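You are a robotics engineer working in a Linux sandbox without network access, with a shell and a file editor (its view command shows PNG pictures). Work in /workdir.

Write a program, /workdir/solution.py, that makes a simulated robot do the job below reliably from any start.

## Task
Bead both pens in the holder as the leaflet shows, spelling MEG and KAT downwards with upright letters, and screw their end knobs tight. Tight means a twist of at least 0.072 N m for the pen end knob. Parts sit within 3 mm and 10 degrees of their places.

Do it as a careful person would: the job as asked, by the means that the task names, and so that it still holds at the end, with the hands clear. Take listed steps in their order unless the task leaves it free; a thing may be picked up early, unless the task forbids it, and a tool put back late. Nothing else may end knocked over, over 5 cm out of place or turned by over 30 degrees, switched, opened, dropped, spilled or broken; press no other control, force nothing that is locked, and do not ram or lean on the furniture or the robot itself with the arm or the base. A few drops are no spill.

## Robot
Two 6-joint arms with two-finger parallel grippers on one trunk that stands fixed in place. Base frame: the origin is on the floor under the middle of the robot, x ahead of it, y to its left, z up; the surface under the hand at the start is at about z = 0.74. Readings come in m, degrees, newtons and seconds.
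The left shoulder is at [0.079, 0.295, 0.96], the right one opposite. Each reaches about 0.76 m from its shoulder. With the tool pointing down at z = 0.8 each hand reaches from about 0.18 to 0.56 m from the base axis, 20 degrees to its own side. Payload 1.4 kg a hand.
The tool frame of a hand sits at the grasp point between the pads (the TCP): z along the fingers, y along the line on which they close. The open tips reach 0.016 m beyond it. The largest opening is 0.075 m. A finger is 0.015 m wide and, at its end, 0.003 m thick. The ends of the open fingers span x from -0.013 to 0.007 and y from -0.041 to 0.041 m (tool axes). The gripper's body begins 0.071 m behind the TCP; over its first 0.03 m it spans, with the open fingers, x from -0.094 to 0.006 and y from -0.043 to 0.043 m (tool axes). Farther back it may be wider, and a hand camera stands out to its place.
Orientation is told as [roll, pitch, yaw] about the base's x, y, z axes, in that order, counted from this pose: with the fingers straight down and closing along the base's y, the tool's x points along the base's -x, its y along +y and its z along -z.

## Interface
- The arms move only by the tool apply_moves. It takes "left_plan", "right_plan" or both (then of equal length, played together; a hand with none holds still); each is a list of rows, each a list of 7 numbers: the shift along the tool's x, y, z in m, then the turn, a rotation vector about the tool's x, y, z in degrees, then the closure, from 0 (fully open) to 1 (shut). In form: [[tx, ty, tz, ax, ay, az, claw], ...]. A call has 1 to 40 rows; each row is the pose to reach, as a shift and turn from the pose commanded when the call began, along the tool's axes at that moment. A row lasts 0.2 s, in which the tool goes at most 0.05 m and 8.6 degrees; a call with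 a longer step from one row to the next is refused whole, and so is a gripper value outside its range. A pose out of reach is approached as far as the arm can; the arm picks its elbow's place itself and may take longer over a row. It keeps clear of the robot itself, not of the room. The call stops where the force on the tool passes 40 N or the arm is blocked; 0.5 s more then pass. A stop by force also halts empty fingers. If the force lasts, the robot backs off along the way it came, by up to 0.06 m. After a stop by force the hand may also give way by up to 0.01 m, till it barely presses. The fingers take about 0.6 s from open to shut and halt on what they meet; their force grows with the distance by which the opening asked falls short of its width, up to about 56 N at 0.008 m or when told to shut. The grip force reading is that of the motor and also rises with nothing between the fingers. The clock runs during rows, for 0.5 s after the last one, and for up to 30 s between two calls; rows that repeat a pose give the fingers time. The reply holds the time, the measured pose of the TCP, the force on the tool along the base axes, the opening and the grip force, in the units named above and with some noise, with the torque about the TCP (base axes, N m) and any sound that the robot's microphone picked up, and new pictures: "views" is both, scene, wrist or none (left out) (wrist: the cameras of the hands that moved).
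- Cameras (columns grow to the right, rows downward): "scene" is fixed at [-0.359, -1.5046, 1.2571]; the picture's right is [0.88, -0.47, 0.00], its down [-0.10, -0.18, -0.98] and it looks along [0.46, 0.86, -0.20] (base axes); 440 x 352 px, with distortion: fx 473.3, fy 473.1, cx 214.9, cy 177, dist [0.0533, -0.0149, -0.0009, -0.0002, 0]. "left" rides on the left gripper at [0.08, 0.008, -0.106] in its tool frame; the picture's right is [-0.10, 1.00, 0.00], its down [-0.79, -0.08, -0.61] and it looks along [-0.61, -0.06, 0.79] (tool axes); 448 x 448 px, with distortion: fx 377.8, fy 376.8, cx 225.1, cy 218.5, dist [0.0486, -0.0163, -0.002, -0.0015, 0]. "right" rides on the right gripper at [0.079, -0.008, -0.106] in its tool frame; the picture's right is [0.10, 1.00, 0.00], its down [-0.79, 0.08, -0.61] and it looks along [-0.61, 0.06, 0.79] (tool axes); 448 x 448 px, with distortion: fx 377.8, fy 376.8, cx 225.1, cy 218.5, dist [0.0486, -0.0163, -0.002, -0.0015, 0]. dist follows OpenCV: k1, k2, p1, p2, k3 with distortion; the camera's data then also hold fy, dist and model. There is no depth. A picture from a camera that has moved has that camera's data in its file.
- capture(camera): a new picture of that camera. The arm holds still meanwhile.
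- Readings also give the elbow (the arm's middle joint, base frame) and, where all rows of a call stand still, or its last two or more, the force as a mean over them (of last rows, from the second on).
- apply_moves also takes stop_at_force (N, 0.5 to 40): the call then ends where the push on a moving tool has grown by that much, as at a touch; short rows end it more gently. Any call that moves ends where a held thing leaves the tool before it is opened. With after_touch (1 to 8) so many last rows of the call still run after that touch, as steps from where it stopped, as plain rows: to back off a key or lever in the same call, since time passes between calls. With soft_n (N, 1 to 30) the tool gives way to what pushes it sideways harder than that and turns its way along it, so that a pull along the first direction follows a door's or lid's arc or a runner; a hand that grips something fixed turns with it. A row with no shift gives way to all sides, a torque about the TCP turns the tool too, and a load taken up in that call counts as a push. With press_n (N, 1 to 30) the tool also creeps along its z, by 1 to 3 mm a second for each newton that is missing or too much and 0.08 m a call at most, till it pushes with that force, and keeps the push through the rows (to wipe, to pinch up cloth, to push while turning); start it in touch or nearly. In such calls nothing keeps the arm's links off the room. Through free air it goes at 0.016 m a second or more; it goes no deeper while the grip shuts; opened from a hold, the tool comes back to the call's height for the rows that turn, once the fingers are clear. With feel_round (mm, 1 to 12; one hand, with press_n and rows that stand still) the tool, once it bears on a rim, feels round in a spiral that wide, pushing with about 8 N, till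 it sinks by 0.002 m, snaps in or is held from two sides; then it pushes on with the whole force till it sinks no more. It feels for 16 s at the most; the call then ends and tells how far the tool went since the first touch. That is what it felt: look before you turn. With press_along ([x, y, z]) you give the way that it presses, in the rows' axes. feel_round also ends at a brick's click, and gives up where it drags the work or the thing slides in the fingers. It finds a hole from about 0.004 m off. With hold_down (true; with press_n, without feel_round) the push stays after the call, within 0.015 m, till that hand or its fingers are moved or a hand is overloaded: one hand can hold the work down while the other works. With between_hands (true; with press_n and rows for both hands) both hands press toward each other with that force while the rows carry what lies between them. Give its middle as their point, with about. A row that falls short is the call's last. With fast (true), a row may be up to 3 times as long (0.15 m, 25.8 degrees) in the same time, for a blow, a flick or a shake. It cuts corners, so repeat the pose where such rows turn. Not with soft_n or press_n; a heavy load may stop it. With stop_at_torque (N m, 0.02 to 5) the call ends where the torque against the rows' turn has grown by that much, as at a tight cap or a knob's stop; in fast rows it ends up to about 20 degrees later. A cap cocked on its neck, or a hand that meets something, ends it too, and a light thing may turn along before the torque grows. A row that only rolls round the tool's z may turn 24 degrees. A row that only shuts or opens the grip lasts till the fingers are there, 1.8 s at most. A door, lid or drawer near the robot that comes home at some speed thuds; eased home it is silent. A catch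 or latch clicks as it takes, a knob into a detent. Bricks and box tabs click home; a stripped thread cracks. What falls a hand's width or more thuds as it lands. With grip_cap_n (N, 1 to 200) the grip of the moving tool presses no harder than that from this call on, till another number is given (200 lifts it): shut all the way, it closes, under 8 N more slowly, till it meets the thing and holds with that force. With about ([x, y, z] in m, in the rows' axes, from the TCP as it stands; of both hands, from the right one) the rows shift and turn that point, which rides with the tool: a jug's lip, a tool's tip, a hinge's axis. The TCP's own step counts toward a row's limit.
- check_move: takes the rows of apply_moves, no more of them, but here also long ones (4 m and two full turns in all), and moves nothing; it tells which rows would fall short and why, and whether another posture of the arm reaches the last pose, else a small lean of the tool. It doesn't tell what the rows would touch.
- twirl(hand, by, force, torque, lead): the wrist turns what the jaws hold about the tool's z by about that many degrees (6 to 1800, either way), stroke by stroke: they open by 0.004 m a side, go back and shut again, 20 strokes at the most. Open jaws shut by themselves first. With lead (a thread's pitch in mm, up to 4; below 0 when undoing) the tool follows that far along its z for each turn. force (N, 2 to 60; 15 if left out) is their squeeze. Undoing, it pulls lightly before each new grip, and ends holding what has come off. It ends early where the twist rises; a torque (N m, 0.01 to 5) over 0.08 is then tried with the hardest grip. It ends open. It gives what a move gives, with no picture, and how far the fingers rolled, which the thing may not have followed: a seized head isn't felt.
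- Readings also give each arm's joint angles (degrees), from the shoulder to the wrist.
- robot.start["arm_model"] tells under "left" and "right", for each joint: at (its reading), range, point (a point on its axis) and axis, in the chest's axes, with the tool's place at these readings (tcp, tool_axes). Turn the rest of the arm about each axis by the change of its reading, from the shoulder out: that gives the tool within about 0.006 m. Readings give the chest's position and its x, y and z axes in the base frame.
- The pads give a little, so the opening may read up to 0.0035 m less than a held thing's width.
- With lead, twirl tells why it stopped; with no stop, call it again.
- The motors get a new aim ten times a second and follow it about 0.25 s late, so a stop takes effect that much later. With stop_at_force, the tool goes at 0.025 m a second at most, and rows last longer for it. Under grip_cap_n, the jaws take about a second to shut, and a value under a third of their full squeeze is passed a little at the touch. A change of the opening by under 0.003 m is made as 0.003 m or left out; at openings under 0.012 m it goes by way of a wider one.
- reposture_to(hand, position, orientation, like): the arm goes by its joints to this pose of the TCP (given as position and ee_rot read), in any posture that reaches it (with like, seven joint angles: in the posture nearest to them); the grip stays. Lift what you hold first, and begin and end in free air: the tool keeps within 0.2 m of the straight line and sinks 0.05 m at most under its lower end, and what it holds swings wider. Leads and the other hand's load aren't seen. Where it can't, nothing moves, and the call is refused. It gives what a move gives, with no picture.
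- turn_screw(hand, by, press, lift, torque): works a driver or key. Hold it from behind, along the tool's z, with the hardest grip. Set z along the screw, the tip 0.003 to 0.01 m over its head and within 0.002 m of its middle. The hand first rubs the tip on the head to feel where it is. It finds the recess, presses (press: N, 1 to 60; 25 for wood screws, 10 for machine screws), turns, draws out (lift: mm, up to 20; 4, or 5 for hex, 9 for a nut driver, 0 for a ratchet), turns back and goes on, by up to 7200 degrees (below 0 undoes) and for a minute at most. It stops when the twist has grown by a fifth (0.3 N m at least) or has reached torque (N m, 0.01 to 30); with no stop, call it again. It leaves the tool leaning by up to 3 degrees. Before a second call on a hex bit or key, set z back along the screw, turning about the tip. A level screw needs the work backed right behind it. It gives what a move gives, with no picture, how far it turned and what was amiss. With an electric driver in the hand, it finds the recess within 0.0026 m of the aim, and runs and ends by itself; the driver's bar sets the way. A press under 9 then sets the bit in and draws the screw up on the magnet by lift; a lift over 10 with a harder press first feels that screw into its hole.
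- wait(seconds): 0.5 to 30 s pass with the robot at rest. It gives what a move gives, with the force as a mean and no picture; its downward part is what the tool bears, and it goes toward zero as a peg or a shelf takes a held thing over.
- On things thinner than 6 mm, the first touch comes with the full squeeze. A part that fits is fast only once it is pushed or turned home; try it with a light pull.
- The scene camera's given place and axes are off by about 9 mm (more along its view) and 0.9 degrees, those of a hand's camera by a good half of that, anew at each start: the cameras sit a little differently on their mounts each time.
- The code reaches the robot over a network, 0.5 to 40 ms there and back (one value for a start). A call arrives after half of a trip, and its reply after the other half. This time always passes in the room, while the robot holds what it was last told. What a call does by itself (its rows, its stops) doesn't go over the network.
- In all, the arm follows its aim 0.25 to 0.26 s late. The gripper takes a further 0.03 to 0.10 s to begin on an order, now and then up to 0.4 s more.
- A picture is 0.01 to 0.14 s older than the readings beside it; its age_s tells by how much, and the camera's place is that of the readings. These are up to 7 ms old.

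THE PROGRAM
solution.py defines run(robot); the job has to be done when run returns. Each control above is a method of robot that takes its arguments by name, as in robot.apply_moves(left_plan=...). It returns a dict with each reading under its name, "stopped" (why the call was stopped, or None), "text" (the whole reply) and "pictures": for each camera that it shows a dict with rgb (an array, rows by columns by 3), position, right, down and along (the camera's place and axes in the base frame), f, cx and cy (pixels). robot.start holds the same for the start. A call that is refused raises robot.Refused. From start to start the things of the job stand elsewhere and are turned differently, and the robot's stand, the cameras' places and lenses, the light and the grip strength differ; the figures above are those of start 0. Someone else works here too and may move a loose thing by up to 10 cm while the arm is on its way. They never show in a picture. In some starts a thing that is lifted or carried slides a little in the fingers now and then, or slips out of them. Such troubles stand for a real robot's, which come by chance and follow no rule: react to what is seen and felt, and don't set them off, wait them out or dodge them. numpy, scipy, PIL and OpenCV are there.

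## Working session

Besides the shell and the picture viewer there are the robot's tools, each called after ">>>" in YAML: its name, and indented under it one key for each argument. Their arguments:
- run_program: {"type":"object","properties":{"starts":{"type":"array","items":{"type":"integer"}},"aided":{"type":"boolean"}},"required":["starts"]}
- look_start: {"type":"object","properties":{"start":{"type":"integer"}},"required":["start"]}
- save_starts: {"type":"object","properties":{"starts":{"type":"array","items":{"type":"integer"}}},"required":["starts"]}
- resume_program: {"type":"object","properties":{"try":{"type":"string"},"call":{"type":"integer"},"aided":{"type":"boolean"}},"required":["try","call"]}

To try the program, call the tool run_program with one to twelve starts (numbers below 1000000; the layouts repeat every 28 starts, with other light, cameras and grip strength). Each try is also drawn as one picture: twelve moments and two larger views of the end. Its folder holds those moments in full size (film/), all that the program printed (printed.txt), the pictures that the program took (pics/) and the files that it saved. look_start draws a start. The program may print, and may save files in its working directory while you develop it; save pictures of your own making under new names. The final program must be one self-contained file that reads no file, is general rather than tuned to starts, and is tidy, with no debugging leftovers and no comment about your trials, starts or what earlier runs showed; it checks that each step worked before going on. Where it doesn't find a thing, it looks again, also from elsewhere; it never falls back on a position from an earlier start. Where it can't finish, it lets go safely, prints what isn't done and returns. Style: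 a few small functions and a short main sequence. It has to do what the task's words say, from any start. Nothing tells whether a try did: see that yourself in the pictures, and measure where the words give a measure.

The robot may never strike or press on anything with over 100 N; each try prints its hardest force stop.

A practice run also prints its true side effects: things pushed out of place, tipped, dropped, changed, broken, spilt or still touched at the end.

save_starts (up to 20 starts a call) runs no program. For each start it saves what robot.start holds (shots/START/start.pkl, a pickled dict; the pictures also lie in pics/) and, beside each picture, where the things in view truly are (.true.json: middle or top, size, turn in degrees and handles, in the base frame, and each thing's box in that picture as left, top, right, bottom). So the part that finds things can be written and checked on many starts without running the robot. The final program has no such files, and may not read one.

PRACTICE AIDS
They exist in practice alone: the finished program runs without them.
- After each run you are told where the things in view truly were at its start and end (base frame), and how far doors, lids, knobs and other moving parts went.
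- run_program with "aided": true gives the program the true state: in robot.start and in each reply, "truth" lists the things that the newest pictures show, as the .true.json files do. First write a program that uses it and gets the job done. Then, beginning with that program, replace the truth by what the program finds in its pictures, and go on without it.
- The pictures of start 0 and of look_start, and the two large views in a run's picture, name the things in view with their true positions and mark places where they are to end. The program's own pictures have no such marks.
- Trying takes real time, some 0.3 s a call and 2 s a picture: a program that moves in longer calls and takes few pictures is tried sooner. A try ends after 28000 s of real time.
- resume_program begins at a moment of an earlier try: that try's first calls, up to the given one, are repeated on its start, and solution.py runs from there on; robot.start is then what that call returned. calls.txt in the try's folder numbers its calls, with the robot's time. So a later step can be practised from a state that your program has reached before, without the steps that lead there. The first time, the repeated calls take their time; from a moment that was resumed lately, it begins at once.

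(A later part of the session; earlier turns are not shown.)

```bash
cd /workdir && cat parts/60_travel.py parts/65_grasp.py parts/68_fetch.py
```

```text
# ---------------------------------------------------------------- keeping clear of things

# The hand as balls: x, y, z and radius in the tool's frame.
FINGER_BALLS = np.vstack([np.interp([0, 0.07, 0.16, 0.28, 0.45, 0.7, 1], [0, 1], [0, 1])[:, None] * np.subtract(root, tip) + tip
                          for tip, root in [((3.5, 1, 11.5, 3), (-6, 12, -55, 14)), ((1, 1, 11.5, 3), (-32, 12, -55, 14)),
                                            ((-1.5, 1, 11.5, 3), (-62, 12, -55, 14))]]) * MM
BODY_BALLS = np.array([(x, y, -88, 23) for x in (-15, -44, -75) for y in (-27, 0, 27)]
                      + [(-44, 0, -125, 40), (-44, 0, -166, 40), (-95, 0, -170, 36), (86, 0, -114, 21), (55, 0, -122, 14), (25, 0, -126, 14)]) * MM
HIGH, ARMS_APART = 0.97, 50 * MM


def as_balls(arm, motors, width):
    """The centres, in each posture, and the radii of balls that stand for the hand, its load and the forearm."""
    frames = [arm.stand @ frame for frame in links(arm.base, motors + arm.bend(motors))]
    fingers = [(FINGER_BALLS + [0, width / 2, 0, 0]) * [1, side, 1, 1] for side in (1, -1)]
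    load = [np.r_[arm.held.point(height), 8 * MM] for height in np.arange(0, np.vstack(arm.held.shape)[:, 2].max(), BEAD)] if arm.held else []
    balls = np.vstack([BODY_BALLS, *load, *fingers])
    forearm = np.linspace(0.4, 1, 5)[:, None] * FOREARM
    centres = [carry(frames[-1], balls[:, :3]), carry(frames[2], forearm), carry(frames[3], WRIST[None] / 2)]
    return np.concatenate(centres, -2), np.r_[balls[:, 3], [35 * MM] * 6]


def clearance(bench, arm, motors, width, but=None):
    """How far an arm keeps from the things, the other arm and (but for the fingertips) the table, in each posture."""
    centres, radii = as_balls(arm, motors, width)
    other = bench.other(arm)
    balls = np.r_[bench.balls(but), np.column_stack(as_balls(other, other.motors, other.read("grip_width"))) + [0, 0, 0, ARMS_APART]]
    distances = [np.where(radii > 8 * MM, centres[..., 2] - bench.floor(centres), 1)] + [box.distance(centres) for box in bench.boxes(but)]
    distances.append([(cdist(own, balls[:, :3]) - balls[:, 3]).min(1) for own in centres])
    return (np.min(distances, 0) - radii).min(-1)


def lifted(arm, tool, height):
    """A pose above the given one, drawn in towards the arm as far as its reach asks."""
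    inwards = unit((arm.base - tool[:3, 3]) * [1, 1, 0])
    shifts = np.linspace(0, 0.2, 21)[:, None] * inwards + max(height - tool[2, 3], 0) * Z
    choices = pose(shifts) @ tool
    return choices[np.argmax(arm.reaches(choices))] if arm.reaches(choices).any() else tool


def travel(bench, arm, goal, but=None):
    """Takes the tool to a pose by the way that best keeps clear of everything."""
    start, ways = arm.tool, []
    width = max(arm.read("grip_width"), OPENING * (1 - arm.claw))
    for leaving, arriving in product((0, 0.84, HIGH, HIGH + 0.1), repeat=2):
        stops = [arm.motors, *arm.motors_for(np.array([lifted(arm, start, leaving), lifted(arm, goal, arriving), goal]))]
        motors = np.vstack([np.linspace(a, b, 100) for a, b in zip(stops, stops[1:])])
        gaps = clearance(bench, arm, motors[::4], width, but)
        lengths = np.linalg.norm(np.diff(np.r_[motors[::4], motors[-1:]], axis=0), axis=1)
        ways.append((lengths @ (1 + 300 * np.exp(-gaps / (7 * MM))), gaps.min(), motors))
    _, gap, motors = min(ways, key=lambda way: way[0])
    note('travel', arm.name, goal[:3, 3].round(3), 'gap', round(gap / MM)) if gap < 8 * MM else 0
    stopped = arm.follow(motors)
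    if stopped or np.linalg.norm(difference(arm.tool, goal)[:3]) > 25 * MM:
        raise Trouble(f"the {arm.name} arm was held up on its way")


def park(bench, *arms):
    """Draws the arms back, first the one that is less in the thick of things."""
    for arm in sorted(arms or bench.arms, key=lambda arm: -np.linalg.norm(arm.tool[:3, 3] - bench.holder[:3, 3])):
        if np.linalg.norm(difference(arm.tool, resting(arm))[:3]) > 30 * MM:
            travel(bench, arm, resting(arm))


# ---------------------------------------------------------------- looking closely

# Points in the tool's frame: where a thing sits in the pads, and where things are seen well from near and from farther off.
PAD, NEAR, FAR = np.array([[2.2, 0, 9.9], [15, 0, 50], [0, 0, 145]]) * MM
GAPE = 28 * MM


def tool_at(point, axes, pad=PAD):
    """The tool poses with some axes that put a point of the hand at a point in the room."""
    return pose(point - (axes @ pad[..., None])[..., 0], axes)


def bearing(arm, place):
    return np.arctan2(*(place - arm.base)[1::-1])


def hindrance(bench, arm, tools, but=None, approach=0 * Z):
    """For each tool pose a cost that grows near other things, there and on the approach, and as the elbow straightens."""
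    pairs, costs = np.array([tools, pose(approach) @ tools]), np.full(len(tools), np.inf)
    usable = arm.reaches(pairs.reshape(-1, 4, 4)).reshape(2, -1).all(0)
    if usable.any():
        motors = arm.motors_for(pairs[:, usable].reshape(-1, 4, 4))
        gaps = clearance(bench, arm, motors, GAPE, but).reshape(2, -1).min(0)
        slack = motors[:, 2].reshape(2, -1).min(0) - JOINT_RANGE[0, 2]
        costs[usable] = np.where(gaps > 0, 20 * np.exp(-np.abs(gaps) / (3 * MM)), np.inf) + np.exp(-slack / (10 * DEG))
    return costs


def viewpoints(bench, arm, place, spot, tilt, heading=None, count=1):
    """Tool poses that show a place well, each from another side, at about a tilt and a heading."""
    ways, tilts, scales = all_ways(bearing(arm, place) + np.arange(-100, 101, 10) * DEG, np.arange(-10, 66, 5) * DEG, [1, 1.3, 1.7, 2.3, 3.2])
    tools = tool_at(place, aim(ways, tilts), spot * scales[:, None])
    eyes = (tools @ arm.mount)[:, :3, 3]
    boxes = [box for box in bench.boxes() if box.distance(place) > 8 * MM]
    hidden = np.mean([np.any([box.hides(eyes, point) for box in boxes], 0) for point in place + ring(12 * MM, corners=6)], 0)
    costs = 3 * hindrance(bench, arm, tools) + 20 * hidden + 2 * np.abs(tilts - tilt) + scales
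    costs += 0.3 * np.abs(ways - bearing(arm, place)) if heading is None else 3 * np.abs(wrap(ways - heading))
    if costs.min() == np.inf:
        raise Trouble(f"the {arm.name} hand cannot get a look at {place.round(2)}")
    chosen, sights = [], unit(eyes - place)
    for _ in range(count):
        chosen.append(np.argmin(costs))
        costs += 5 * np.exp((sights @ sights[chosen[-1]] - 1) / 0.1)
    note('  views', arm.name, [(round(ways[k] / DEG), round(tilts[k] / DEG), scales[k], round(hidden[k], 1)) for k in chosen])
    return tools[sorted(chosen, key=lambda k: ways[k])]


def look_round(bench, arm, place, spot=NEAR, tilt=35 * DEG, count=3):
    """Shots of a place from several sides."""
    shots, arm.claw = [], 0.4
    for tool in viewpoints(bench, arm, place, spot, tilt, count=count):
        travel(bench, arm, tool)
        shots.append(arm.look())
    return shots


def examine(bench, arm, piece):
    """Takes a close look at what was noted as a piece; returns what is there, or None."""
    shots = look_round(bench, arm, piece.place)
    seen = identify(shots, piece.place * [1, 1, 0] + (bench.floor(piece.place) + 6 * MM) * Z)
    note('examine', piece.name, '->', seen.name, seen.place, ((seen.place - piece.place) / MM).round(1), 'up', seen.pose[2, 2].round(1), round(seen.clarity, 2), 'true', true_offset(seen))
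    checkpoint((shots, piece, seen), 'close')
    bench.forget(piece)
    if seen.clarity < (0.4 if seen.stands and seen.shape is not CUBE else 0.55):
        return None
    seen.sure = True
    bench.remember(seen)
    return seen


# ---------------------------------------------------------------- taking hold and setting down

def squared_up(piece, tools):
    """The piece's axes, seen from each tool once the pads lie flat on it, and the angles by which they turn it."""
    axes = np.swapaxes(tools[..., :3, :3], -1, -2) @ piece.pose[:3, :3]
    flats = (axes @ piece.flats[np.argmax(axes[..., 1, :] @ piece.flats.T, -1), :, None])[..., 0]
    angles = np.arccos(np.minimum(flats[..., 1], 1)) * (piece.shape is not ROUND)
    return turn(unit(np.cross(flats, Y) + 1e-12), angles) @ axes, angles


def lean_of(piece, axes):
    """The tilt of the tool at which a piece, held with the given axes, is nearest to upright."""
    lean = np.arctan2(-axes[..., 0, 2], -axes[..., 2, 2])
    return wrap(lean, np.pi) if piece.shape is ROUND else lean


def fits(bench, arm, piece, axes, socket, slack=0.0):
    """Whether a piece, held with the given axes, can be brought upright to its place over a socket."""
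    leans = np.reshape(lean_of(piece, axes), -1)
    low, high = (43 * DEG, 56 * DEG) if piece.shape is PEN else (22 * DEG, 54 * DEG)
    farthest = socket + (0.08 if piece.shape is PEN else 0.135) * Z + (0.002 if slack else 0.008) * bench.holder[:3, 0]
    tools = tool_at(farthest, aim(np.full(len(leans), bench.heading), leans))
    return (np.abs(axes[..., 1, 2]) < 0.06) & (leans > low - slack) & (leans < high + slack) & arm.reaches(tools)


def over_floor(tools, floor):
    """Tool poses, raised where a fingertip would be under a height."""
    tips = carry(tools, np.vstack(both_fingers(FINGER[:1], 17 * MM)))[..., 2].min(-1)
    return pose(np.maximum(floor - tips, 0)[:, None] * Z) @ tools


def approach_to(piece, tools):
    """The shift from each grasp to where the hand waits before it: over a bead, and before a standing pen."""
    return -30 * MM * unit(tools[..., :3, 2] * [1, 1, 0] + 1e-9) if piece.shape is PEN and piece.stands else 16 * MM * Z


def best_grasp(bench, arm, piece, socket):
    """The cost and the tool pose of the best grasp: one that fits the pen, else one that stands the piece up, else any."""
    side = min((piece.pose[:3, :3] @ piece.flats.T).T, key=lambda flat: abs(flat[2]))
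    headings, tilts, rolls = all_ways(np.arctan2(side[1], side[0]) + np.arange(0, 360, 10) * DEG,
                                      np.arange(-40, 71, 5) * DEG, np.array([0, 15, -15, 30, -30, 45, -45, 60, -60]) * DEG)
    tools = over_floor(tool_at(piece.middle, aim(headings, tilts, rolls)), piece.middle[2] - BEAD / 2)
    axes, twists = squared_up(piece, tools)
    leans = lean_of(piece, axes)
    costs = np.minimum(np.where(np.abs(leans - 5 * DEG) < 56 * DEG, 6, 12) + 15 * axes[:, 1, 2] ** 2, 12)
    costs = np.where(fits(bench, arm, piece, axes, socket) & (rolls == 0), 3 * np.abs(leans - piece.best_lean), costs)
    costs += (60 if piece.shape is PEN else 12) * twists ** 2 + 15 * tools[:, 2, 1] ** 2 + 0.5 * wrap(headings - bearing(arm, piece.place)) ** 2
    costs += hindrance(bench, arm, tools, piece, approach_to(piece, tools))
    k = np.argmin(costs); note('  grasp', arm.name, piece.name, round(costs[k], 1), 'h/t/r/twist/lean', (np.array([wrap(headings[k]), tilts[k], rolls[k], twists[k], leans[k]]) / DEG).round())
    return costs.min(), tools[np.argmin(costs)]


def holds(arm):
    return arm.held is not None and 7 * MM < arm.read("grip_width") < 20 * MM


def check_hold(arm):
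    """Makes sure that the piece is still in the fingers, and notes how it sits there."""
    shot = arm.look()
    if not holds(arm):
        raise Trouble(f"the {arm.held.name} piece is not in the fingers")
    view = shot.from_hand()
    view.clear = np.ones_like(shot.clear)
    before = arm.held
    sight = unit((arm.held.middle - view.eye) * [1, 0, 1])
    shifts = np.array([2 * np.cross(sight, Y), 0.7 * sight, 0.2 * Y]) * MM
    arm.held = arm.held.spotted([view], shifts, (5 if arm.held.shape is CUBE else 1.5) * DEG * Y)
    note('hold', arm.held.name, (arm.held.middle / MM).round(1), 'moved', (difference(before.pose, arm.held.pose) / [MM, MM, MM, DEG, DEG, DEG]).round(1), round(arm.held.clarity, 2), shot.width, 'true', true_offset(arm.held.carried(arm.tool)))
    return shot


def pick(bench, arm, piece, tool):
    """Takes a piece with the tool about in the given pose, and lifts it clear."""
    arm.claw = 1 - GAPE / OPENING
    travel(bench, arm, pose(approach_to(piece, tool)) @ tool, but=None if piece.shape is PEN else piece)
    seen = piece.sighted(arm.look(), 1.5 * MM)
    note('pick', piece.name, ((seen.middle - piece.middle) / MM).round(1), round(seen.clarity, 2), round(piece.clarity, 2))
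    if seen.clarity < 0.45 * piece.clarity:
        raise Trouble(f"the {piece.name} piece is no longer where it was")
    arm.settle(pose(seen.middle - piece.middle) @ tool, within=0.8 * MM)
    axes, middle = squared_up(seen, arm.tool)[0], seen.carried(inverse(arm.tool)).middle * [1, 0, 1]
    arm.held = replace(seen, pose=pose(middle, axes) @ pose(-seen.carried(inverse(seen.pose)).middle))
    arm.open_to(0)
    bench.forget(piece)
    arm.line(raised(arm.tool, 55 * MM if piece.shape is PEN else 20 * MM))
    check_hold(arm)


def free_spot(bench, arm):
    """A free place on the table before the holder that an arm reaches from all sides."""
    along, aside = all_ways(np.arange(-0.23, -0.09, 0.01), np.arange(-0.5, 0.3, 0.01))
    spots = carry(bench.holder, np.c_[along, aside, 0 * along]) * [1, 1, 0] + (TABLE + BEAD / 2) * Z
    room = np.min([box.distance(spots) for box in bench.boxes()] + [np.linalg.norm(spots - ball[:3], axis=1) for ball in bench.balls()], 0)
    own, other = (np.linalg.norm((spots - each.base)[:, :2], axis=1) for each in (arm, bench.other(arm)))
    return spots[np.argmin(np.exp(-room / (25 * MM)) + 3 * np.abs(own - 0.32) + other)]


def set_down(bench, arm):
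    """Sets the held piece on a free spot: upright if it can, else with its top towards the arm."""
    spot, held = free_spot(bench, arm), arm.held
    headings, tilts, rolls = all_ways(np.arange(-90, 91, 15) * DEG, np.arange(-40, 51, 5) * DEG, np.arange(-60, 61, 15) * DEG)
    axes = aim(bearing(arm, spot) + headings, tilts, rolls)
    ups = axes @ held.pose[:3, 2]
    slants = np.arccos(np.clip(np.abs(ups[:, 2]) if held.shape is ROUND else ups[:, 2], -1, 1))
    lowest = ((held.shape[0] + held.place @ held.pose[:3, :3]) @ np.swapaxes(axes @ held.pose[:3, :3], 1, 2))[..., 2].min(1)
    tools = tool_at(spot, axes, held.middle)
    tools[:, 2, 3] = TABLE - lowest
    tools = over_floor(tools, TABLE)
    costs = 25 * wrap(slants, np.pi / 2) ** 2 + 7 * np.round(slants / (np.pi / 2)) + 2 * ups @ unit((spot - arm.base) * [1, 1, 0]) * (slants > 1)
    costs += 10 * tools[:, 2, 1] ** 2 + 0.3 * headings ** 2 + 0.3 * rolls ** 2 + hindrance(bench, arm, tools, approach=25 * MM * Z)
    tool = tools[np.argmin(costs)]
    k = np.argmin(costs); note('set down', held.name, spot, round(costs[k], 1), 'h/t/r/slant', (np.array([headings[k], tilts[k], rolls[k], slants[k]]) / DEG).round())
    travel(bench, arm, raised(tool, 25 * MM))
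    arm.settle(tool, within=1.5 * MM)
    bench.remember(arm.held.carried(arm.tool))
    release(arm, 25 * MM * Z)


def release(arm, way):
    """Opens the fingers and draws them back."""
    arm.open_to(GAPE, grip_cap_n=200)
    arm.held = None
    arm.line(pose(way) @ arm.tool)


# ---------------------------------------------------------------- fetching

WORK_AREA = 0.45


def examine_pen(bench, arm, pen):
    shots = look_round(bench, arm, pen.point(0.08), FAR / 1.5, 45 * DEG)
    seen = pen.spotted(shots, np.diag([4, 4, 2]) * MM, (2 * DEG, 2 * DEG, 0))
    note('examine pen', pen.name, ((seen.middle - pen.middle) / MM).round(1), round(seen.clarity, 2), 'true', true_offset(seen))
    checkpoint((shots, pen, seen), 'close')
    bench.forget(pen)
    if seen.clarity < 0.35 or hue_at(shots, seen.middle, NAMES) != pen.name:
        return None
    bench.remember(seen)
    return seen


def candidates(bench, name, within):
    """What may be the thing of some name: first what was taken for it, then what has not been seen well."""
    if name in NAMES:
        return [bench.pens[name]] if name in bench.pens else []
    away = {piece: np.linalg.norm(piece.place - bench.holder[:3, 3]) for piece in bench.pieces}
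    possible = [piece for piece in away if away[piece] < within and (piece.name == name or 0.33 < piece.clarity < 0.72 and not piece.sure)]
    return sorted(possible, key=lambda piece: (away[piece] > WORK_AREA, piece.name != name, away[piece]))


def find(bench, name, socket):
    """The arm that takes a thing best, and the thing as that arm has seen it from close by."""
    for again in (False, True):
        if again:
            look_again(bench)
        for piece in candidates(bench, name, np.inf if again else WORK_AREA):
            costs = [best_grasp(bench, arm, piece, socket)[0] for arm in bench.arms]
            if min(costs) < np.inf:
                arm = bench.arms[np.argmin(costs)]
                park(bench, bench.other(arm))
                seen = (examine_pen if piece.shape is PEN else examine)(bench, arm, piece)
                if seen and seen.name == name:
                    return arm, seen
    raise Trouble(f"no {name} piece was found within reach")


def fetch(bench, name, socket):
    """Takes a thing so that it can go to its place over a socket, first setting it down better where needed."""
    for _ in range(5):
        park(bench)
        arm, piece = find(bench, name, socket)
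        cost, tool = best_grasp(bench, arm, piece, socket)
        if cost < np.inf:
            pick(bench, arm, piece, tool)
            if fits(bench, arm, arm.held, arm.held.pose[:3, :3], socket, slack=3 * DEG).all():
                return arm
            put_away(bench, arm)
    raise Trouble(f"the {name} piece could not be taken as needed")


def put_away(bench, arm):
    """Returns a held pen to the rack, and sets any other piece on the table."""
    if arm.held.shape is not PEN:
        return set_down(bench, arm)
    others = [pen.place for pen in bench.pens.values()] + [bench.holder[:3, 3]]
    hole = max(carry(bench.rack, RACK_HOLES), key=lambda hole: cdist([hole], others).min())
    heading = bearing(arm, hole)
    insert(bench, arm, hole, heading + wrap(yaw_of(bench.rack) - heading, 60 * DEG))


def let_go(bench):
    """Puts down what a hand still holds, and draws the arms back."""
    for arm in bench.arms:
        if holds(arm):
            put_away(bench, arm)
        elif arm.read("grip_width") < 20 * MM:
            release(arm, 0 * Z)
    park(bench)
```

```bash
cd /workdir && cat parts/70_pens.py parts/75_thread.py parts/80_knob.py parts/90_main.py; cat tmp/e2.py; cat tools/dev.py; cat tools/build.sh
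```

```text
# ---------------------------------------------------------------- putting things in their places

def lower(arm, tool):
    """Goes straight down to a pose unless something bars the way; returns the height that is left."""
    for _ in range(2):
        stopped = arm.line(tool, stop_at_force=12)
        note('lower', (difference(tool, arm.tool)[:3] / MM).round(1), arm.read('force'), bool(stopped))
        if not stopped:
            break
    return arm.tool[2, 3] - tool[2, 3]


def holding_up(arm, point, heading):
    """The tool pose that holds a piece upright with its lower end at a point."""
    return tool_at(point, aim(heading, lean_of(arm.held, arm.held.pose[:3, :3])), arm.held.mouth)


def insert(bench, arm, hole, heading):
    """Lowers the held pen into a hole and leaves it there, trying a little to each side where it does not go in."""
    travel(bench, arm, holding_up(arm, hole + 15 * MM * Z, heading))
    for x, y, twist in ((0, 0, 0), (-4, 0, 6), (4, 0, -6), (0, -4, 15), (0, 4, -15), (0, 0, 30)):
        check_hold(arm)
        over = holding_up(arm, hole + np.array([x, y, 6]) * MM, heading + twist * DEG)
        arm.settle(over, within=MM)
        if lower(arm, raised(over, PEN_FOOT - hole[2] - 6 * MM)) < 18 * MM:
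            bench.remember(arm.held.carried(arm.tool))
            return release(arm, approach_to(arm.held, arm.tool) + 10 * MM * Z)
        arm.line(raised(over, 5 * MM))
    raise Trouble(f"the {arm.held.name} pen does not go into its hole")


def inspect(bench, place):
    """Two shots of a place on the holder, by the hand that is nearest."""
    arm = min(bench.arms, key=lambda arm: np.linalg.norm(arm.tool[:3, 3] - place))
    return look_round(bench, arm, place, 1.5 * NEAR, 45 * DEG, count=2)


def stands_in_holder(bench, pen):
    shots = inspect(bench, pen.point(COLLAR + BEAD))
    seen = pen.spotted(shots, np.diag([2, 2, 6]) * MM, (DEG, DEG, 0))
    note('stands', pen.name, ((seen.place - pen.place) / MM).round(1), round(seen.clarity, 2), 'true', true_offset(pen))
    checkpoint((shots, pen, seen), 'stands')
    return seen.clarity > 0.35 and seen.place[2] - pen.place[2] < 5 * MM


def persist(bench, step, done):
    """Makes attempts at a step until it is seen to be done."""
    for attempt in range(ATTEMPTS):
        try:
            let_go(bench)
            if attempt and done():
                return
            step()
            if done():
                return
            note('NOT SEATED')
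        except Trouble as trouble:
            note('TROUBLE', trouble)
            print(f"Trying again, as {trouble}.")
    raise Trouble("a step failed again and again")


def seat_pen(bench, name):
    socket = bench.sockets[name]
    pen = Pen(name, pose((*socket[:2], PEN_FOOT), bench.holder[:3, :3]))
    persist(bench, lambda: insert(bench, fetch(bench, name, socket), socket, bench.heading), lambda: stands_in_holder(bench, pen))
    bench.remember(pen)


# ---------------------------------------------------------------- threading

def held_from_side(shot, arm):
    """The piece that an arm holds, where a shot of the other hand shows it behind the nearer finger."""
    fingers = both_fingers(FINGER, arm.read("grip_width"))
    sideways = unit(np.cross(arm.tool[:3, 3] - shot.eye, Z))
    tool = spot([shot], fingers, arm.tool, np.array([3 * sideways, 1.5 * Z]) * MM, 0)
    nearer = fingers[int((shot.eye - tool[:3, 3]) @ tool[:3, 1] < 0)::2]
    shot.clear = shot.clear * cv2.erode(shot.without(nearer, tool), np.ones((3, 3), np.uint8))
    near, far = (arm.held.carried(tool).spotted([shot], np.array([doubt * sideways, Z]) * MM) for doubt in (0.6, 3))
    return far if far.clarity > max(near.clarity - 0.03, 0.52) else near


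def way_to_tip(bench, arm, pen):
    """The way from the held piece's mouth to the pen's tip: sideways in the pictures of both hands, and down in the other's."""
    shots = check_hold(arm), bench.other(arm).look()
    held = arm.held.carried(arm.tool)
    rows, values = [], []
    for shot, piece in zip(shots, (held, held_from_side(shots[1], arm))):
        sideways = unit(np.cross(pen.tip - shot.eye, Z))
        rod = pen.spotted([shot], np.array([4 * MM * sideways, 1.5 * MM * Z]), (DEG, DEG, 0))
        rows += [sideways] if shot.arm is arm else list(across(rod.tip - shot.eye))
        values += [row @ (rod.tip - piece.mouth) for row in rows[len(values):]]
        note(' ', shot.arm.name, 'rod', ((rod.tip - pen.tip) / MM).round(1), round(rod.clarity, 2), 'piece', ((piece.place - held.place) / MM).round(1), round(piece.clarity, 2))
    way = np.linalg.solve(rows, values)
    note(' way', (way / MM).round(1), 'misfit', 0, 'true', true_way(held, pen))
    checkpoint((shots, held, pen), 'sighted')
    return way


def line_up(bench, arm, pen, aside, gap=4.5 * MM):
    """Brings the held piece upright and square just over a pen's tip, with the other hand watching from an angle aside.

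    Returns the tool pose at which the piece's mouth meets the tip.
    """
    travel(bench, arm, holding_up(arm, pen.tip + 12 * MM * Z, bench.heading), but=pen)
    watcher = bench.other(arm)
    watcher.claw = 0.9
    travel(bench, watcher, viewpoints(bench, watcher, pen.tip, FAR, 50 * DEG, bench.heading + arm.side * aside)[0])
    for _ in range(5):
        way = way_to_tip(bench, arm, pen)
        on_tip = holding_up(arm, arm.held.carried(arm.tool).mouth + way, bench.heading)
        if np.linalg.norm((way + gap * Z) * [1, 1, 0.3]) < 0.8 * MM:
            break
        arm.settle(raised(on_tip, gap), within=0.5 * MM)
    return on_tip


def enter(bench, arm, pen, on_tip):
    """Lowers the held piece over a pen's tip; returns whether the tip is then in its hole."""
    depth, least, astray = (4 * MM, MM, 2.5 * MM) if arm.held.shape is KNOB else (14 * MM, 7 * MM, 4 * MM)
    lower(arm, raised(on_tip, -depth))
    way = way_to_tip(bench, arm, pen)
    return way[2] > least and np.linalg.norm(way[:2]) < astray


def thread(bench, pen, name):
    """Fetches a bead and lowers it down a pen's rod, or fetches a knob and sets it on the tip."""
    arm = fetch(bench, name, bench.sockets[pen.name])
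    for aside in (50 * DEG, 70 * DEG, 35 * DEG):
        on_tip = line_up(bench, arm, pen, aside)
        if enter(bench, arm, pen, on_tip):
            park(bench, bench.other(arm))
            if name != "knob":
                lower(arm, raised(on_tip, pen.seat - PEN_LENGTH))
            return release(arm, 15 * MM * Z - 30 * MM * bench.holder[:3, 0])
        note('MISSED')
        arm.line(raised(on_tip, 12 * MM))
    raise Trouble(f"the {name} piece does not go onto the {pen.name} pen")


def is_threaded(bench, pen, name):
    """Whether the next place on a pen shows a piece rather than the bare rod."""
    shots = inspect(bench, pen.point(pen.seat))
    seen = pen.spotted(shots, np.diag([2, 2, 1.5]) * MM, (DEG, DEG, 0))
    piece = seen.seated(name, len(pen.beads)).spotted(shots, np.diag([0.5, 0.5, 1]) * MM, 5 * DEG * Z)
    bare = fit(shots, [lathed((2 * MM, pen.seat + MM), (2 * MM, min(pen.seat + BEAD, PEN_LENGTH)))], seen.pose, upright(0.3 * MM))[1]
    note('sits', name, ((seen.middle - pen.middle) / MM).round(1), round(seen.clarity, 2), 'piece', round(piece.clarity, 2), 'bare', round(bare, 2), 'true', true_offset(piece))
    checkpoint((shots, pen, name), 'sits')
    return piece.clarity > max(bare, 0.3)


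def add_bead(bench, name):
    pen = bench.pens[name]
    bead = NAMES[name][len(pen.beads)]
    persist(bench, lambda: thread(bench, pen, bead), lambda: is_threaded(bench, pen, bead))
    pen.beads.append(bead)


# ---------------------------------------------------------------- the knobs

STROKE, PITCH, THREAD = 90 * DEG, 0.7 * MM, 4.3 * MM
# Squeezes in N, under which the knob slips in the pads at a growing twist, and twists in N m beyond the arm's own friction.
SQUEEZES, HOME, TIGHT = (20, 30, 40, 200), 0.045, 0.11
# The pen's play in its socket, and how far it winds up for each N m.
PEN_PLAY, WIND_UP = 6 * DEG, 75 * DEG


def best_swing(bench, arm, knob, pen):
    """The cost, the first heading and the tilt of the best clockwise stroke about a knob."""
    headings, choices = bearing(arm, knob.place) + np.arange(120, -121, -5) * DEG, []
    count = round(STROKE / (5 * DEG)) + 1
    for tilt in np.arange(30, 56, 5) * DEG:
        tools = tool_at(knob.place, aim(headings, np.full(len(headings), tilt)))
        costs = hindrance(bench, arm, tools, pen, 8 * MM * unit(knob.place - arm.base)) + 0.1 * (headings - bearing(arm, knob.place)) ** 2
        choices += [(costs[k:k + count].mean() + abs(tilt - 40 * DEG), headings[k], tilt) for k in range(len(headings) - count + 1)]
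    return min(choices)


def stroke_knob(arm, tool_for, squeeze, friction):
    """Grips the knob and turns it by one stroke; returns the mean torque against it."""
    def swing(start, end):
        return arm.follow(arm.motors_for(tool_for(np.linspace(start, end, 100))))

    arm.settle(tool_for(0), within=MM)
    arm.open_to(0, grip_cap_n=squeeze)
    if not 10 * MM < arm.read("grip_width") < 16 * MM:
        raise Trouble("the knob is not in the fingers")
    torques, stops = [], np.r_[0, np.linspace(STROKE / 3, STROKE, 6)]
    for start, end in zip(stops, stops[1:]):
        if swing(start, end):
            raise Trouble("the hand was stopped while turning the knob")
        torques.append(arm.read("moment")[2])
    twist = np.mean(torques) - friction
    note('stroke', squeeze, arm.read('grip_width'), arm.read('grasp_force'), torques, round(np.mean(torques), 3), round(twist, 3), arm.read('force'))
    eased = STROKE - (PEN_PLAY + WIND_UP * twist if twist > HOME else 0)
    if eased < STROKE:
        swing(STROKE, eased)
    arm.open_to(GAPE)
    swing(eased, 0)
    return np.mean(torques)


def measure(bench, arm, pen):
    """Shots of a pen's beads from three sides, and the pen as they show it."""
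    shots = look_round(bench, arm, pen.point(pen.seat - 2 * BEAD), 1.5 * NEAR, 45 * DEG)
    seen = pen.spotted(shots, np.diag([2, 2, 1.5]) * MM, (DEG, DEG, 0))
    note('measure', arm.name, ((seen.tip - pen.tip) / MM).round(1), round(seen.clarity, 2), 'true', true_offset(seen))
    checkpoint((shots, pen, seen), 'measure')
    if seen.clarity < 0.15:
        raise Trouble(f"the {pen.name} pen is not seen in the holder")
    return shots, seen


def tighten(bench, pen):
    pass


def screw_on(bench, name):
    pass


# ---------------------------------------------------------------- squaring the letters

# The fingertips take one cube of a stack with this point and tilt, clear of the wider round beads.
TIP_PAD, TIP_TILT = np.array([-2.5, 0, 11.5]) * MM, 75 * DEG


def cubes_on(bench, arm, pen):
    """Where the cubes on a pen are, and by how much each is turned from the holder."""
    shots, seen = measure(bench, arm, pen)
    cubes = []
    for guess in (seen.seated(name, level).pose for level, name in enumerate(pen.beads) if name in LETTERS):
        fits = [fit(shots, CUBE[:1], guess @ pose(axes=turn(Z, yaw * DEG)), upright(0.5 * MM, 0.3 * MM, 12 * DEG)) for yaw in (0, 30, 60)]
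        frame = max(fits, key=lambda result: result[1])[0]
        cubes.append((frame[:3, 3], wrap(yaw_of(frame) - bench.heading, np.pi / 2)))
        note('  cube', [(round(wrap(yaw_of(f) - bench.heading, np.pi / 2) / DEG), round(c, 2)) for f, c in fits])
    note('cubes', [round(a / DEG) for _, a in cubes], true_things(pen))
    return cubes


def turn_cube(bench, arm, pen, place, start, end):
    """Takes a cube on a pen as it stands, and turns it to another heading."""
    def tool_for(heading):
        return tool_at(place, aim(heading, TIP_TILT + 0 * heading), TIP_PAD)

    arm.claw = 1 - GAPE / OPENING
    travel(bench, arm, tool_for(start) @ pose(-30 * MM * Z))
    arm.settle(tool_for(start))
    arm.open_to(0, grip_cap_n=20)
    note('  turn cube', arm.read('grip_width'))
    arm.follow(arm.motors_for(tool_for(np.linspace(start, end, 50))), 0.5)
    arm.settle(tool_for(end), within=MM)
    release(arm, -30 * MM * arm.tool[:3, 2])


def square_cubes(bench, name):
    pen = bench.pens[name]
    for _ in range(2 * ATTEMPTS):
        let_go(bench)
        tools = [tool_at(pen.point(COLLAR + 1.5 * BEAD), aim(bench.heading + np.array([-20, 0, 20]) * DEG, np.full(3, TIP_TILT)))]
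        arm = min(bench.arms, key=lambda arm: np.minimum(hindrance(bench, arm, tools[0], pen), 50).sum())
        place, angle = max(cubes_on(bench, arm, pen), key=lambda cube: abs(cube[1]))
        if abs(angle) < 6 * DEG:
            return
        turn_cube(bench, arm, pen, place, bench.heading + angle, bench.heading)
    raise Trouble(f"the letters on the {name} pen do not stand square")


# ---------------------------------------------------------------- the job

def prepare(bench):
    for attempt in range(ATTEMPTS):
        try:
            return take_stock(bench, attempt * 5 * DEG)
        except Trouble as trouble:
            note('TROUBLE', trouble)
            print(f"Looking again, as {trouble}.")
    raise Trouble("the things for the job were not found")


def leaflet_steps(bench):
    """What is to be done, in order: the words for it, the function and the pen."""
    nearest_first = sorted(NAMES, key=lambda name: bench.pens[name].place @ bench.holder[:3, 0] if name in bench.pens else np.inf)
    return ([(f"the {name} pen into the holder", seat_pen, name) for name in nearest_first]
            + [(f"the {beads[k]} bead onto the {name} pen", add_bead, name) for k in range(5) for name, beads in NAMES.items()]
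            + [(f"a knob tight onto the {name} pen", screw_on, name) for name in NAMES])


def work(bench, steps):
    while steps:
        note('STEP', steps[0][0]); checkpoint((bench, len(steps)), 'step')
        _, step, name = steps[0]
        step(bench, name)
        steps.pop(0)
    note('FINISHED'); checkpoint((bench, 0), 'step'); final_report(bench)
    park(bench)


def run(robot):
    bench = Bench(robot)
    steps = leaflet_steps(bench)
    try:
        prepare(bench)
        steps = leaflet_steps(bench)
        work(bench, steps)
    except (Trouble, robot.Refused) as trouble:
        note('GIVING UP', _tb.format_exc())
        print(f"Stopping, as {trouble}. Not done: {'; '.join(words for words, _, _ in steps[:2])}.")
        if bench.board is not None:
            let_go(bench)

def _try(f, *a):
    try: return f(*a)
    except Trouble as t:
        note('EXP TROUBLE', t, _tb.format_exc()[-400:]); let_go(a[0])
def _moments(arm, n=4):
    m = []
    for _ in range(n):
        arm.play(np.eye(4)[None]); m.append(arm.read('moment')[2])
    return m
def knob_test(bench, pen):
    persist(bench, lambda: thread(bench, pen, 'knob'), lambda: is_threaded(bench, pen, 'knob'))
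    knob = pen.seated('knob', 5); park(bench)
    arm = min(bench.arms, key=lambda arm: best_swing(bench, arm, knob, pen)[0])
    shots, seen = measure(bench, arm, pen)
    middle = seen.point(PEN_LENGTH + 1.5 * MM)
    cost, heading, tilt = best_swing(bench, arm, knob, pen)
    note('tighten', arm.name, round(cost, 1), round(heading / DEG), round(tilt / DEG))
    tool_for = lambda a: tool_at(middle, aim(heading - a, tilt + 0 * a))
    now = lambda: wrap(heading - np.arctan2(*arm.tool[1::-1, 2]))
    swing = lambda a, b, *p, **o: arm.follow(arm.motors_for(tool_for(np.linspace(a, b, 100))), *p, **o)
    arm.claw = 1 - GAPE / OPENING
    travel(bench, arm, raised(tool_for(0), 20 * MM), but=pen)
    done = 0
    for k in range(36):
        arm.settle(tool_for(0), within=MM)
        arm.open_to(0, grip_cap_n=20 if k < 19 else 200)
        w = arm.read('grip_width')
        if k < 19:
            st = swing(0, STROKE); note('quick', k, w, st, arm.read('moment')[2])
        else:
            st = swing(0, STROKE, 0.4, stop_at_torque=(0.05, 0.08)[int(bench.holder[1, 3] * 1e5) % 2])
            m0 = arm.read('moment')[2]; a = now(); ms = _moments(arm); arm.look()
            note('hard', k, w, int(bench.holder[1, 3] * 1e5) % 2, round(a / DEG), m0, ms, arm.read('force'), true_things(pen), (st or '')[:90])
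            if st:
                top = 0
                for j in range(14):
                    a = now(); swing(a, a + 2.5 * DEG); m0 = arm.read('moment')[2]; ms = _moments(arm); arm.look()
                    note('  step', round(now() / DEG, 1), m0, round(np.mean(ms), 3), arm.read('force'), [t[2] for t in true_things(pen)]); top = max(top, np.mean(ms))
                    if j == 6 and top < .11: break
                done += top > .15
                a = now(); swing(a, a - 12 * DEG); arm.look(); note('  back', round(now() / DEG, 1), _moments(arm), [t[2] for t in true_things(pen)])
        arm.open_to(GAPE)
        swing(now(), 0)
        if k >= 18 : arm.look(); note('  open', true_things(pen))
        if done == 2: break
    release(arm, 25 * MM * Z)
def experiment(robot):
    bench = Bench(robot)
    prepare(bench)
    for _, step, name in leaflet_steps(bench)[:2]:
        note('STEP', name); step(bench, name)
    checkpoint((bench, 12), 'step')
    park(bench); cost = {}
    for piece in list(bench.pieces):
        if piece.clarity < .33: continue
        costs = [best_grasp(bench, arm, piece, bench.sockets['teal'])[0] for arm in bench.arms]
        if piece.name in sum(NAMES.values(), ()) and piece.clarity > .6: cost[piece.name] = max(cost.get(piece.name, 0), min(costs))
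        if min(costs) < np.inf and (piece.clarity < .72 or piece.name in ('knob', 'white', 'pink', 'teal')):
            arm = bench.arms[np.argmin(costs)]; park(bench, bench.other(arm)); _try(examine, bench, arm, piece)
    special = max(cost, key=cost.get); note('SPECIAL', special, {k: round(v, 1) for k, v in cost.items()})
    if special in ('white', 'black'):
        own = [p for p in bench.pieces if p.name == special]
        easy = min(own, key=lambda p: min(best_grasp(bench, arm, p, bench.sockets['teal'])[0] for arm in bench.arms))
        if len(own) > 1: easy.name = 'teal'
    NAMES['teal'] = (special, 'black') if special in LETTERS else (special, 'red', 'black')
    def beads(bench):
        for _ in NAMES['teal']:
            note('STEP bead'); add_bead(bench, 'teal')
        pen = bench.pens['teal']; park(bench); arm = bench.left
        place, angle = cubes_on(bench, arm, pen)[0]
        turn_cube(bench, arm, pen, place, bench.heading + angle, bench.heading - 17 * DEG)
        square_cubes(bench, 'teal')
    _try(beads, bench)
    note('STEP knob'); checkpoint((bench, 2), 'step')
    pen = bench.pens['pink']
    if any(p.name == 'knob' and p.sure and not p.stands for p in bench.pieces):
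        for p in bench.pieces:
            if p.name == 'knob' and p.stands: p.name = 'teal'; p.sure = True
    Pen.seated = (lambda f: lambda s, n, l: f(s, n, 5 if n == 'knob' else l))(Pen.seated)
    globals()['is_threaded'] = lambda *a: True
    _try(knob_test, bench, pen)
    park(bench)


# ================= development wrapper (not part of the final program)
import pickle as _pk, time as _tm, os as _os, traceback as _tb, builtins as _bi
np.set_printoptions(precision=4, suppress=True, linewidth=220)
class _Rec:
    def __init__(s, robot):
        s._r = robot; s.start = robot.start; s.Refused = robot.Refused; s.log = [('start', {}, robot.start)]; s.notes = []
    def __getattr__(s, name):
        def call(*a, **k):
            r = getattr(s._r, name)(*a, **k)
            s.log.append((name, k, r))
            return r
        return call
_REC = None
def note(*a):
    _REC.notes.append(f'[{len(_REC.log)-1 + _BASE}] ' + ' '.join(str(x) for x in a))
import sys as _sys, types as _ty
def _register():
    m = _ty.ModuleType('sol'); m.__dict__.update(globals()); _sys.modules['sol'] = m
    for c in list(globals().values()):
        if isinstance(c, type) and c.__module__ == globals().get('__name__', 'builtins') and c.__name__ in ('Arm', 'Shot', 'Box', 'Piece', 'Bench', 'Pen', 'Grasp', 'Trouble'): c.__module__ = 'sol'
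class _P(_pk.Pickler):
    def persistent_id(s, o): return 'robot' if isinstance(o, _Rec) else None
class _U(_pk.Unpickler):
    def persistent_load(s, i): return _REC
def checkpoint(obj, tag=''):
    _register(); n = len(_REC.log)-1 + _BASE - (tag == 'survey')
    _P(open(f'ck_{n:04d}.pkl', 'wb')).dump(obj); note('checkpoint', tag)
def restore(run, n):
    global _BASE
    _register(); _BASE = n; _REC.log[0][1]['base'] = n
    return _U(open(f'/workdir/runs/{run}/ck_{n:04d}.pkl', 'rb')).load()
def true_offset(piece):
    key = piece.name + ' pen' if piece.shape is PEN else 'knob' if piece.name == 'knob' else piece.name + ' '
    place = piece.point(PEN_LENGTH / 2) if piece.shape is PEN else piece.place
    T = [t for n, k, r in _REC.log[-1:] for t in r.get('truth', []) if key in t['name'] and (piece.shape is PEN or not t['name'].endswith('pen'))]
    if not T: return None
    t = min(T, key=lambda t: np.linalg.norm(t['centre'] - place))
    return ((t['centre'] - place) / MM).round(), 'yaw', t['yaw'], round(yaw_of(piece.pose) / DEG), 'tilt', t['tilt'], round(np.arccos(np.clip(piece.pose[2, 2], -1, 1)) / DEG)
def _truths(): return [t for n, k, r in _REC.log[-2:] for t in r.get('truth', [])]
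def true_way(held, pen):
    key = 'knob' if held.name == 'knob' else held.name + ' '
    P = [t for t in _truths() if t['name'] == pen.name + ' pen']; B = [t for t in _truths() if key in t['name'] and not t['name'].endswith('pen')]
    if not P or not B: return None
    b = min(B, key=lambda t: np.linalg.norm(t['centre'] - held.place)); p = P[-1]
    socket = np.array(p['centre'])
    return (np.r_[socket[:2] - b['centre'][:2], p['foot_top_z'][1] - b['foot_top_z'][0]] / MM).round(), 'yaw', b['yaw'], 'tilt', b['tilt'], p['tilt']
def true_things(pen):
    T = {(t['name'], round(t['centre'][2], 2)): t for t in _truths() if np.hypot(*(t['centre'] - pen.place)[:2]) < .02}
    return [(t['name'].split()[0], t['foot_top_z'][0], t['yaw'], t['tilt']) for t in sorted(T.values(), key=lambda t: t['centre'][2])]
def final_report(bench):
    if 'truth' not in _REC.start: return
    park(bench)
    for pen in bench.pens.values():
        arm = bench.left
        travel(bench, arm, viewpoints(bench, arm, pen.point(.12), FAR, 45 * DEG, bench.heading)[0]); arm.look()
        note('RESULT', pen.name, true_things(pen))
def truth(name):
    return [t for n, k, r in _REC.log[-1:] for t in r.get('truth', []) if name in t['name']]
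Shot.__getstate__ = lambda s: {k: v for k, v in s.__dict__.items() if k not in ('lab', 'slopes', 'clear', 'spottiness')}
_BASE = 0
_run = run
def run(robot):
    global _REC
    _REC = _Rec(robot); t0 = _tm.time()
    try:
        globals().get('experiment', _run)(_REC)
    except Exception:
        note(_tb.format_exc()); _bi.print(_tb.format_exc()[-500:])
    finally:
        for n, k, r in _REC.log:
            for p in r.get('pictures', {}).values():
                if not isinstance(p['rgb'], bytes): p['rgb'] = cv2.imencode('.png', p['rgb'])[1].tobytes()
        _pk.dump(_REC.log, open('log.pkl', 'wb'))
        open('notes.txt', 'w').write('\n'.join(_REC.notes) + '\n')
        _bi.print('real', round(_tm.time() - t0), 's; pictures', sum(len(r.get('pictures', {})) for n, k, r in _REC.log))
#!/bin/bash
# build.sh [experiment file]: development build
cd /workdir; cat parts/*.py tools/dev.py $1 > solution.py; python3 -m py_compile solution.py
```

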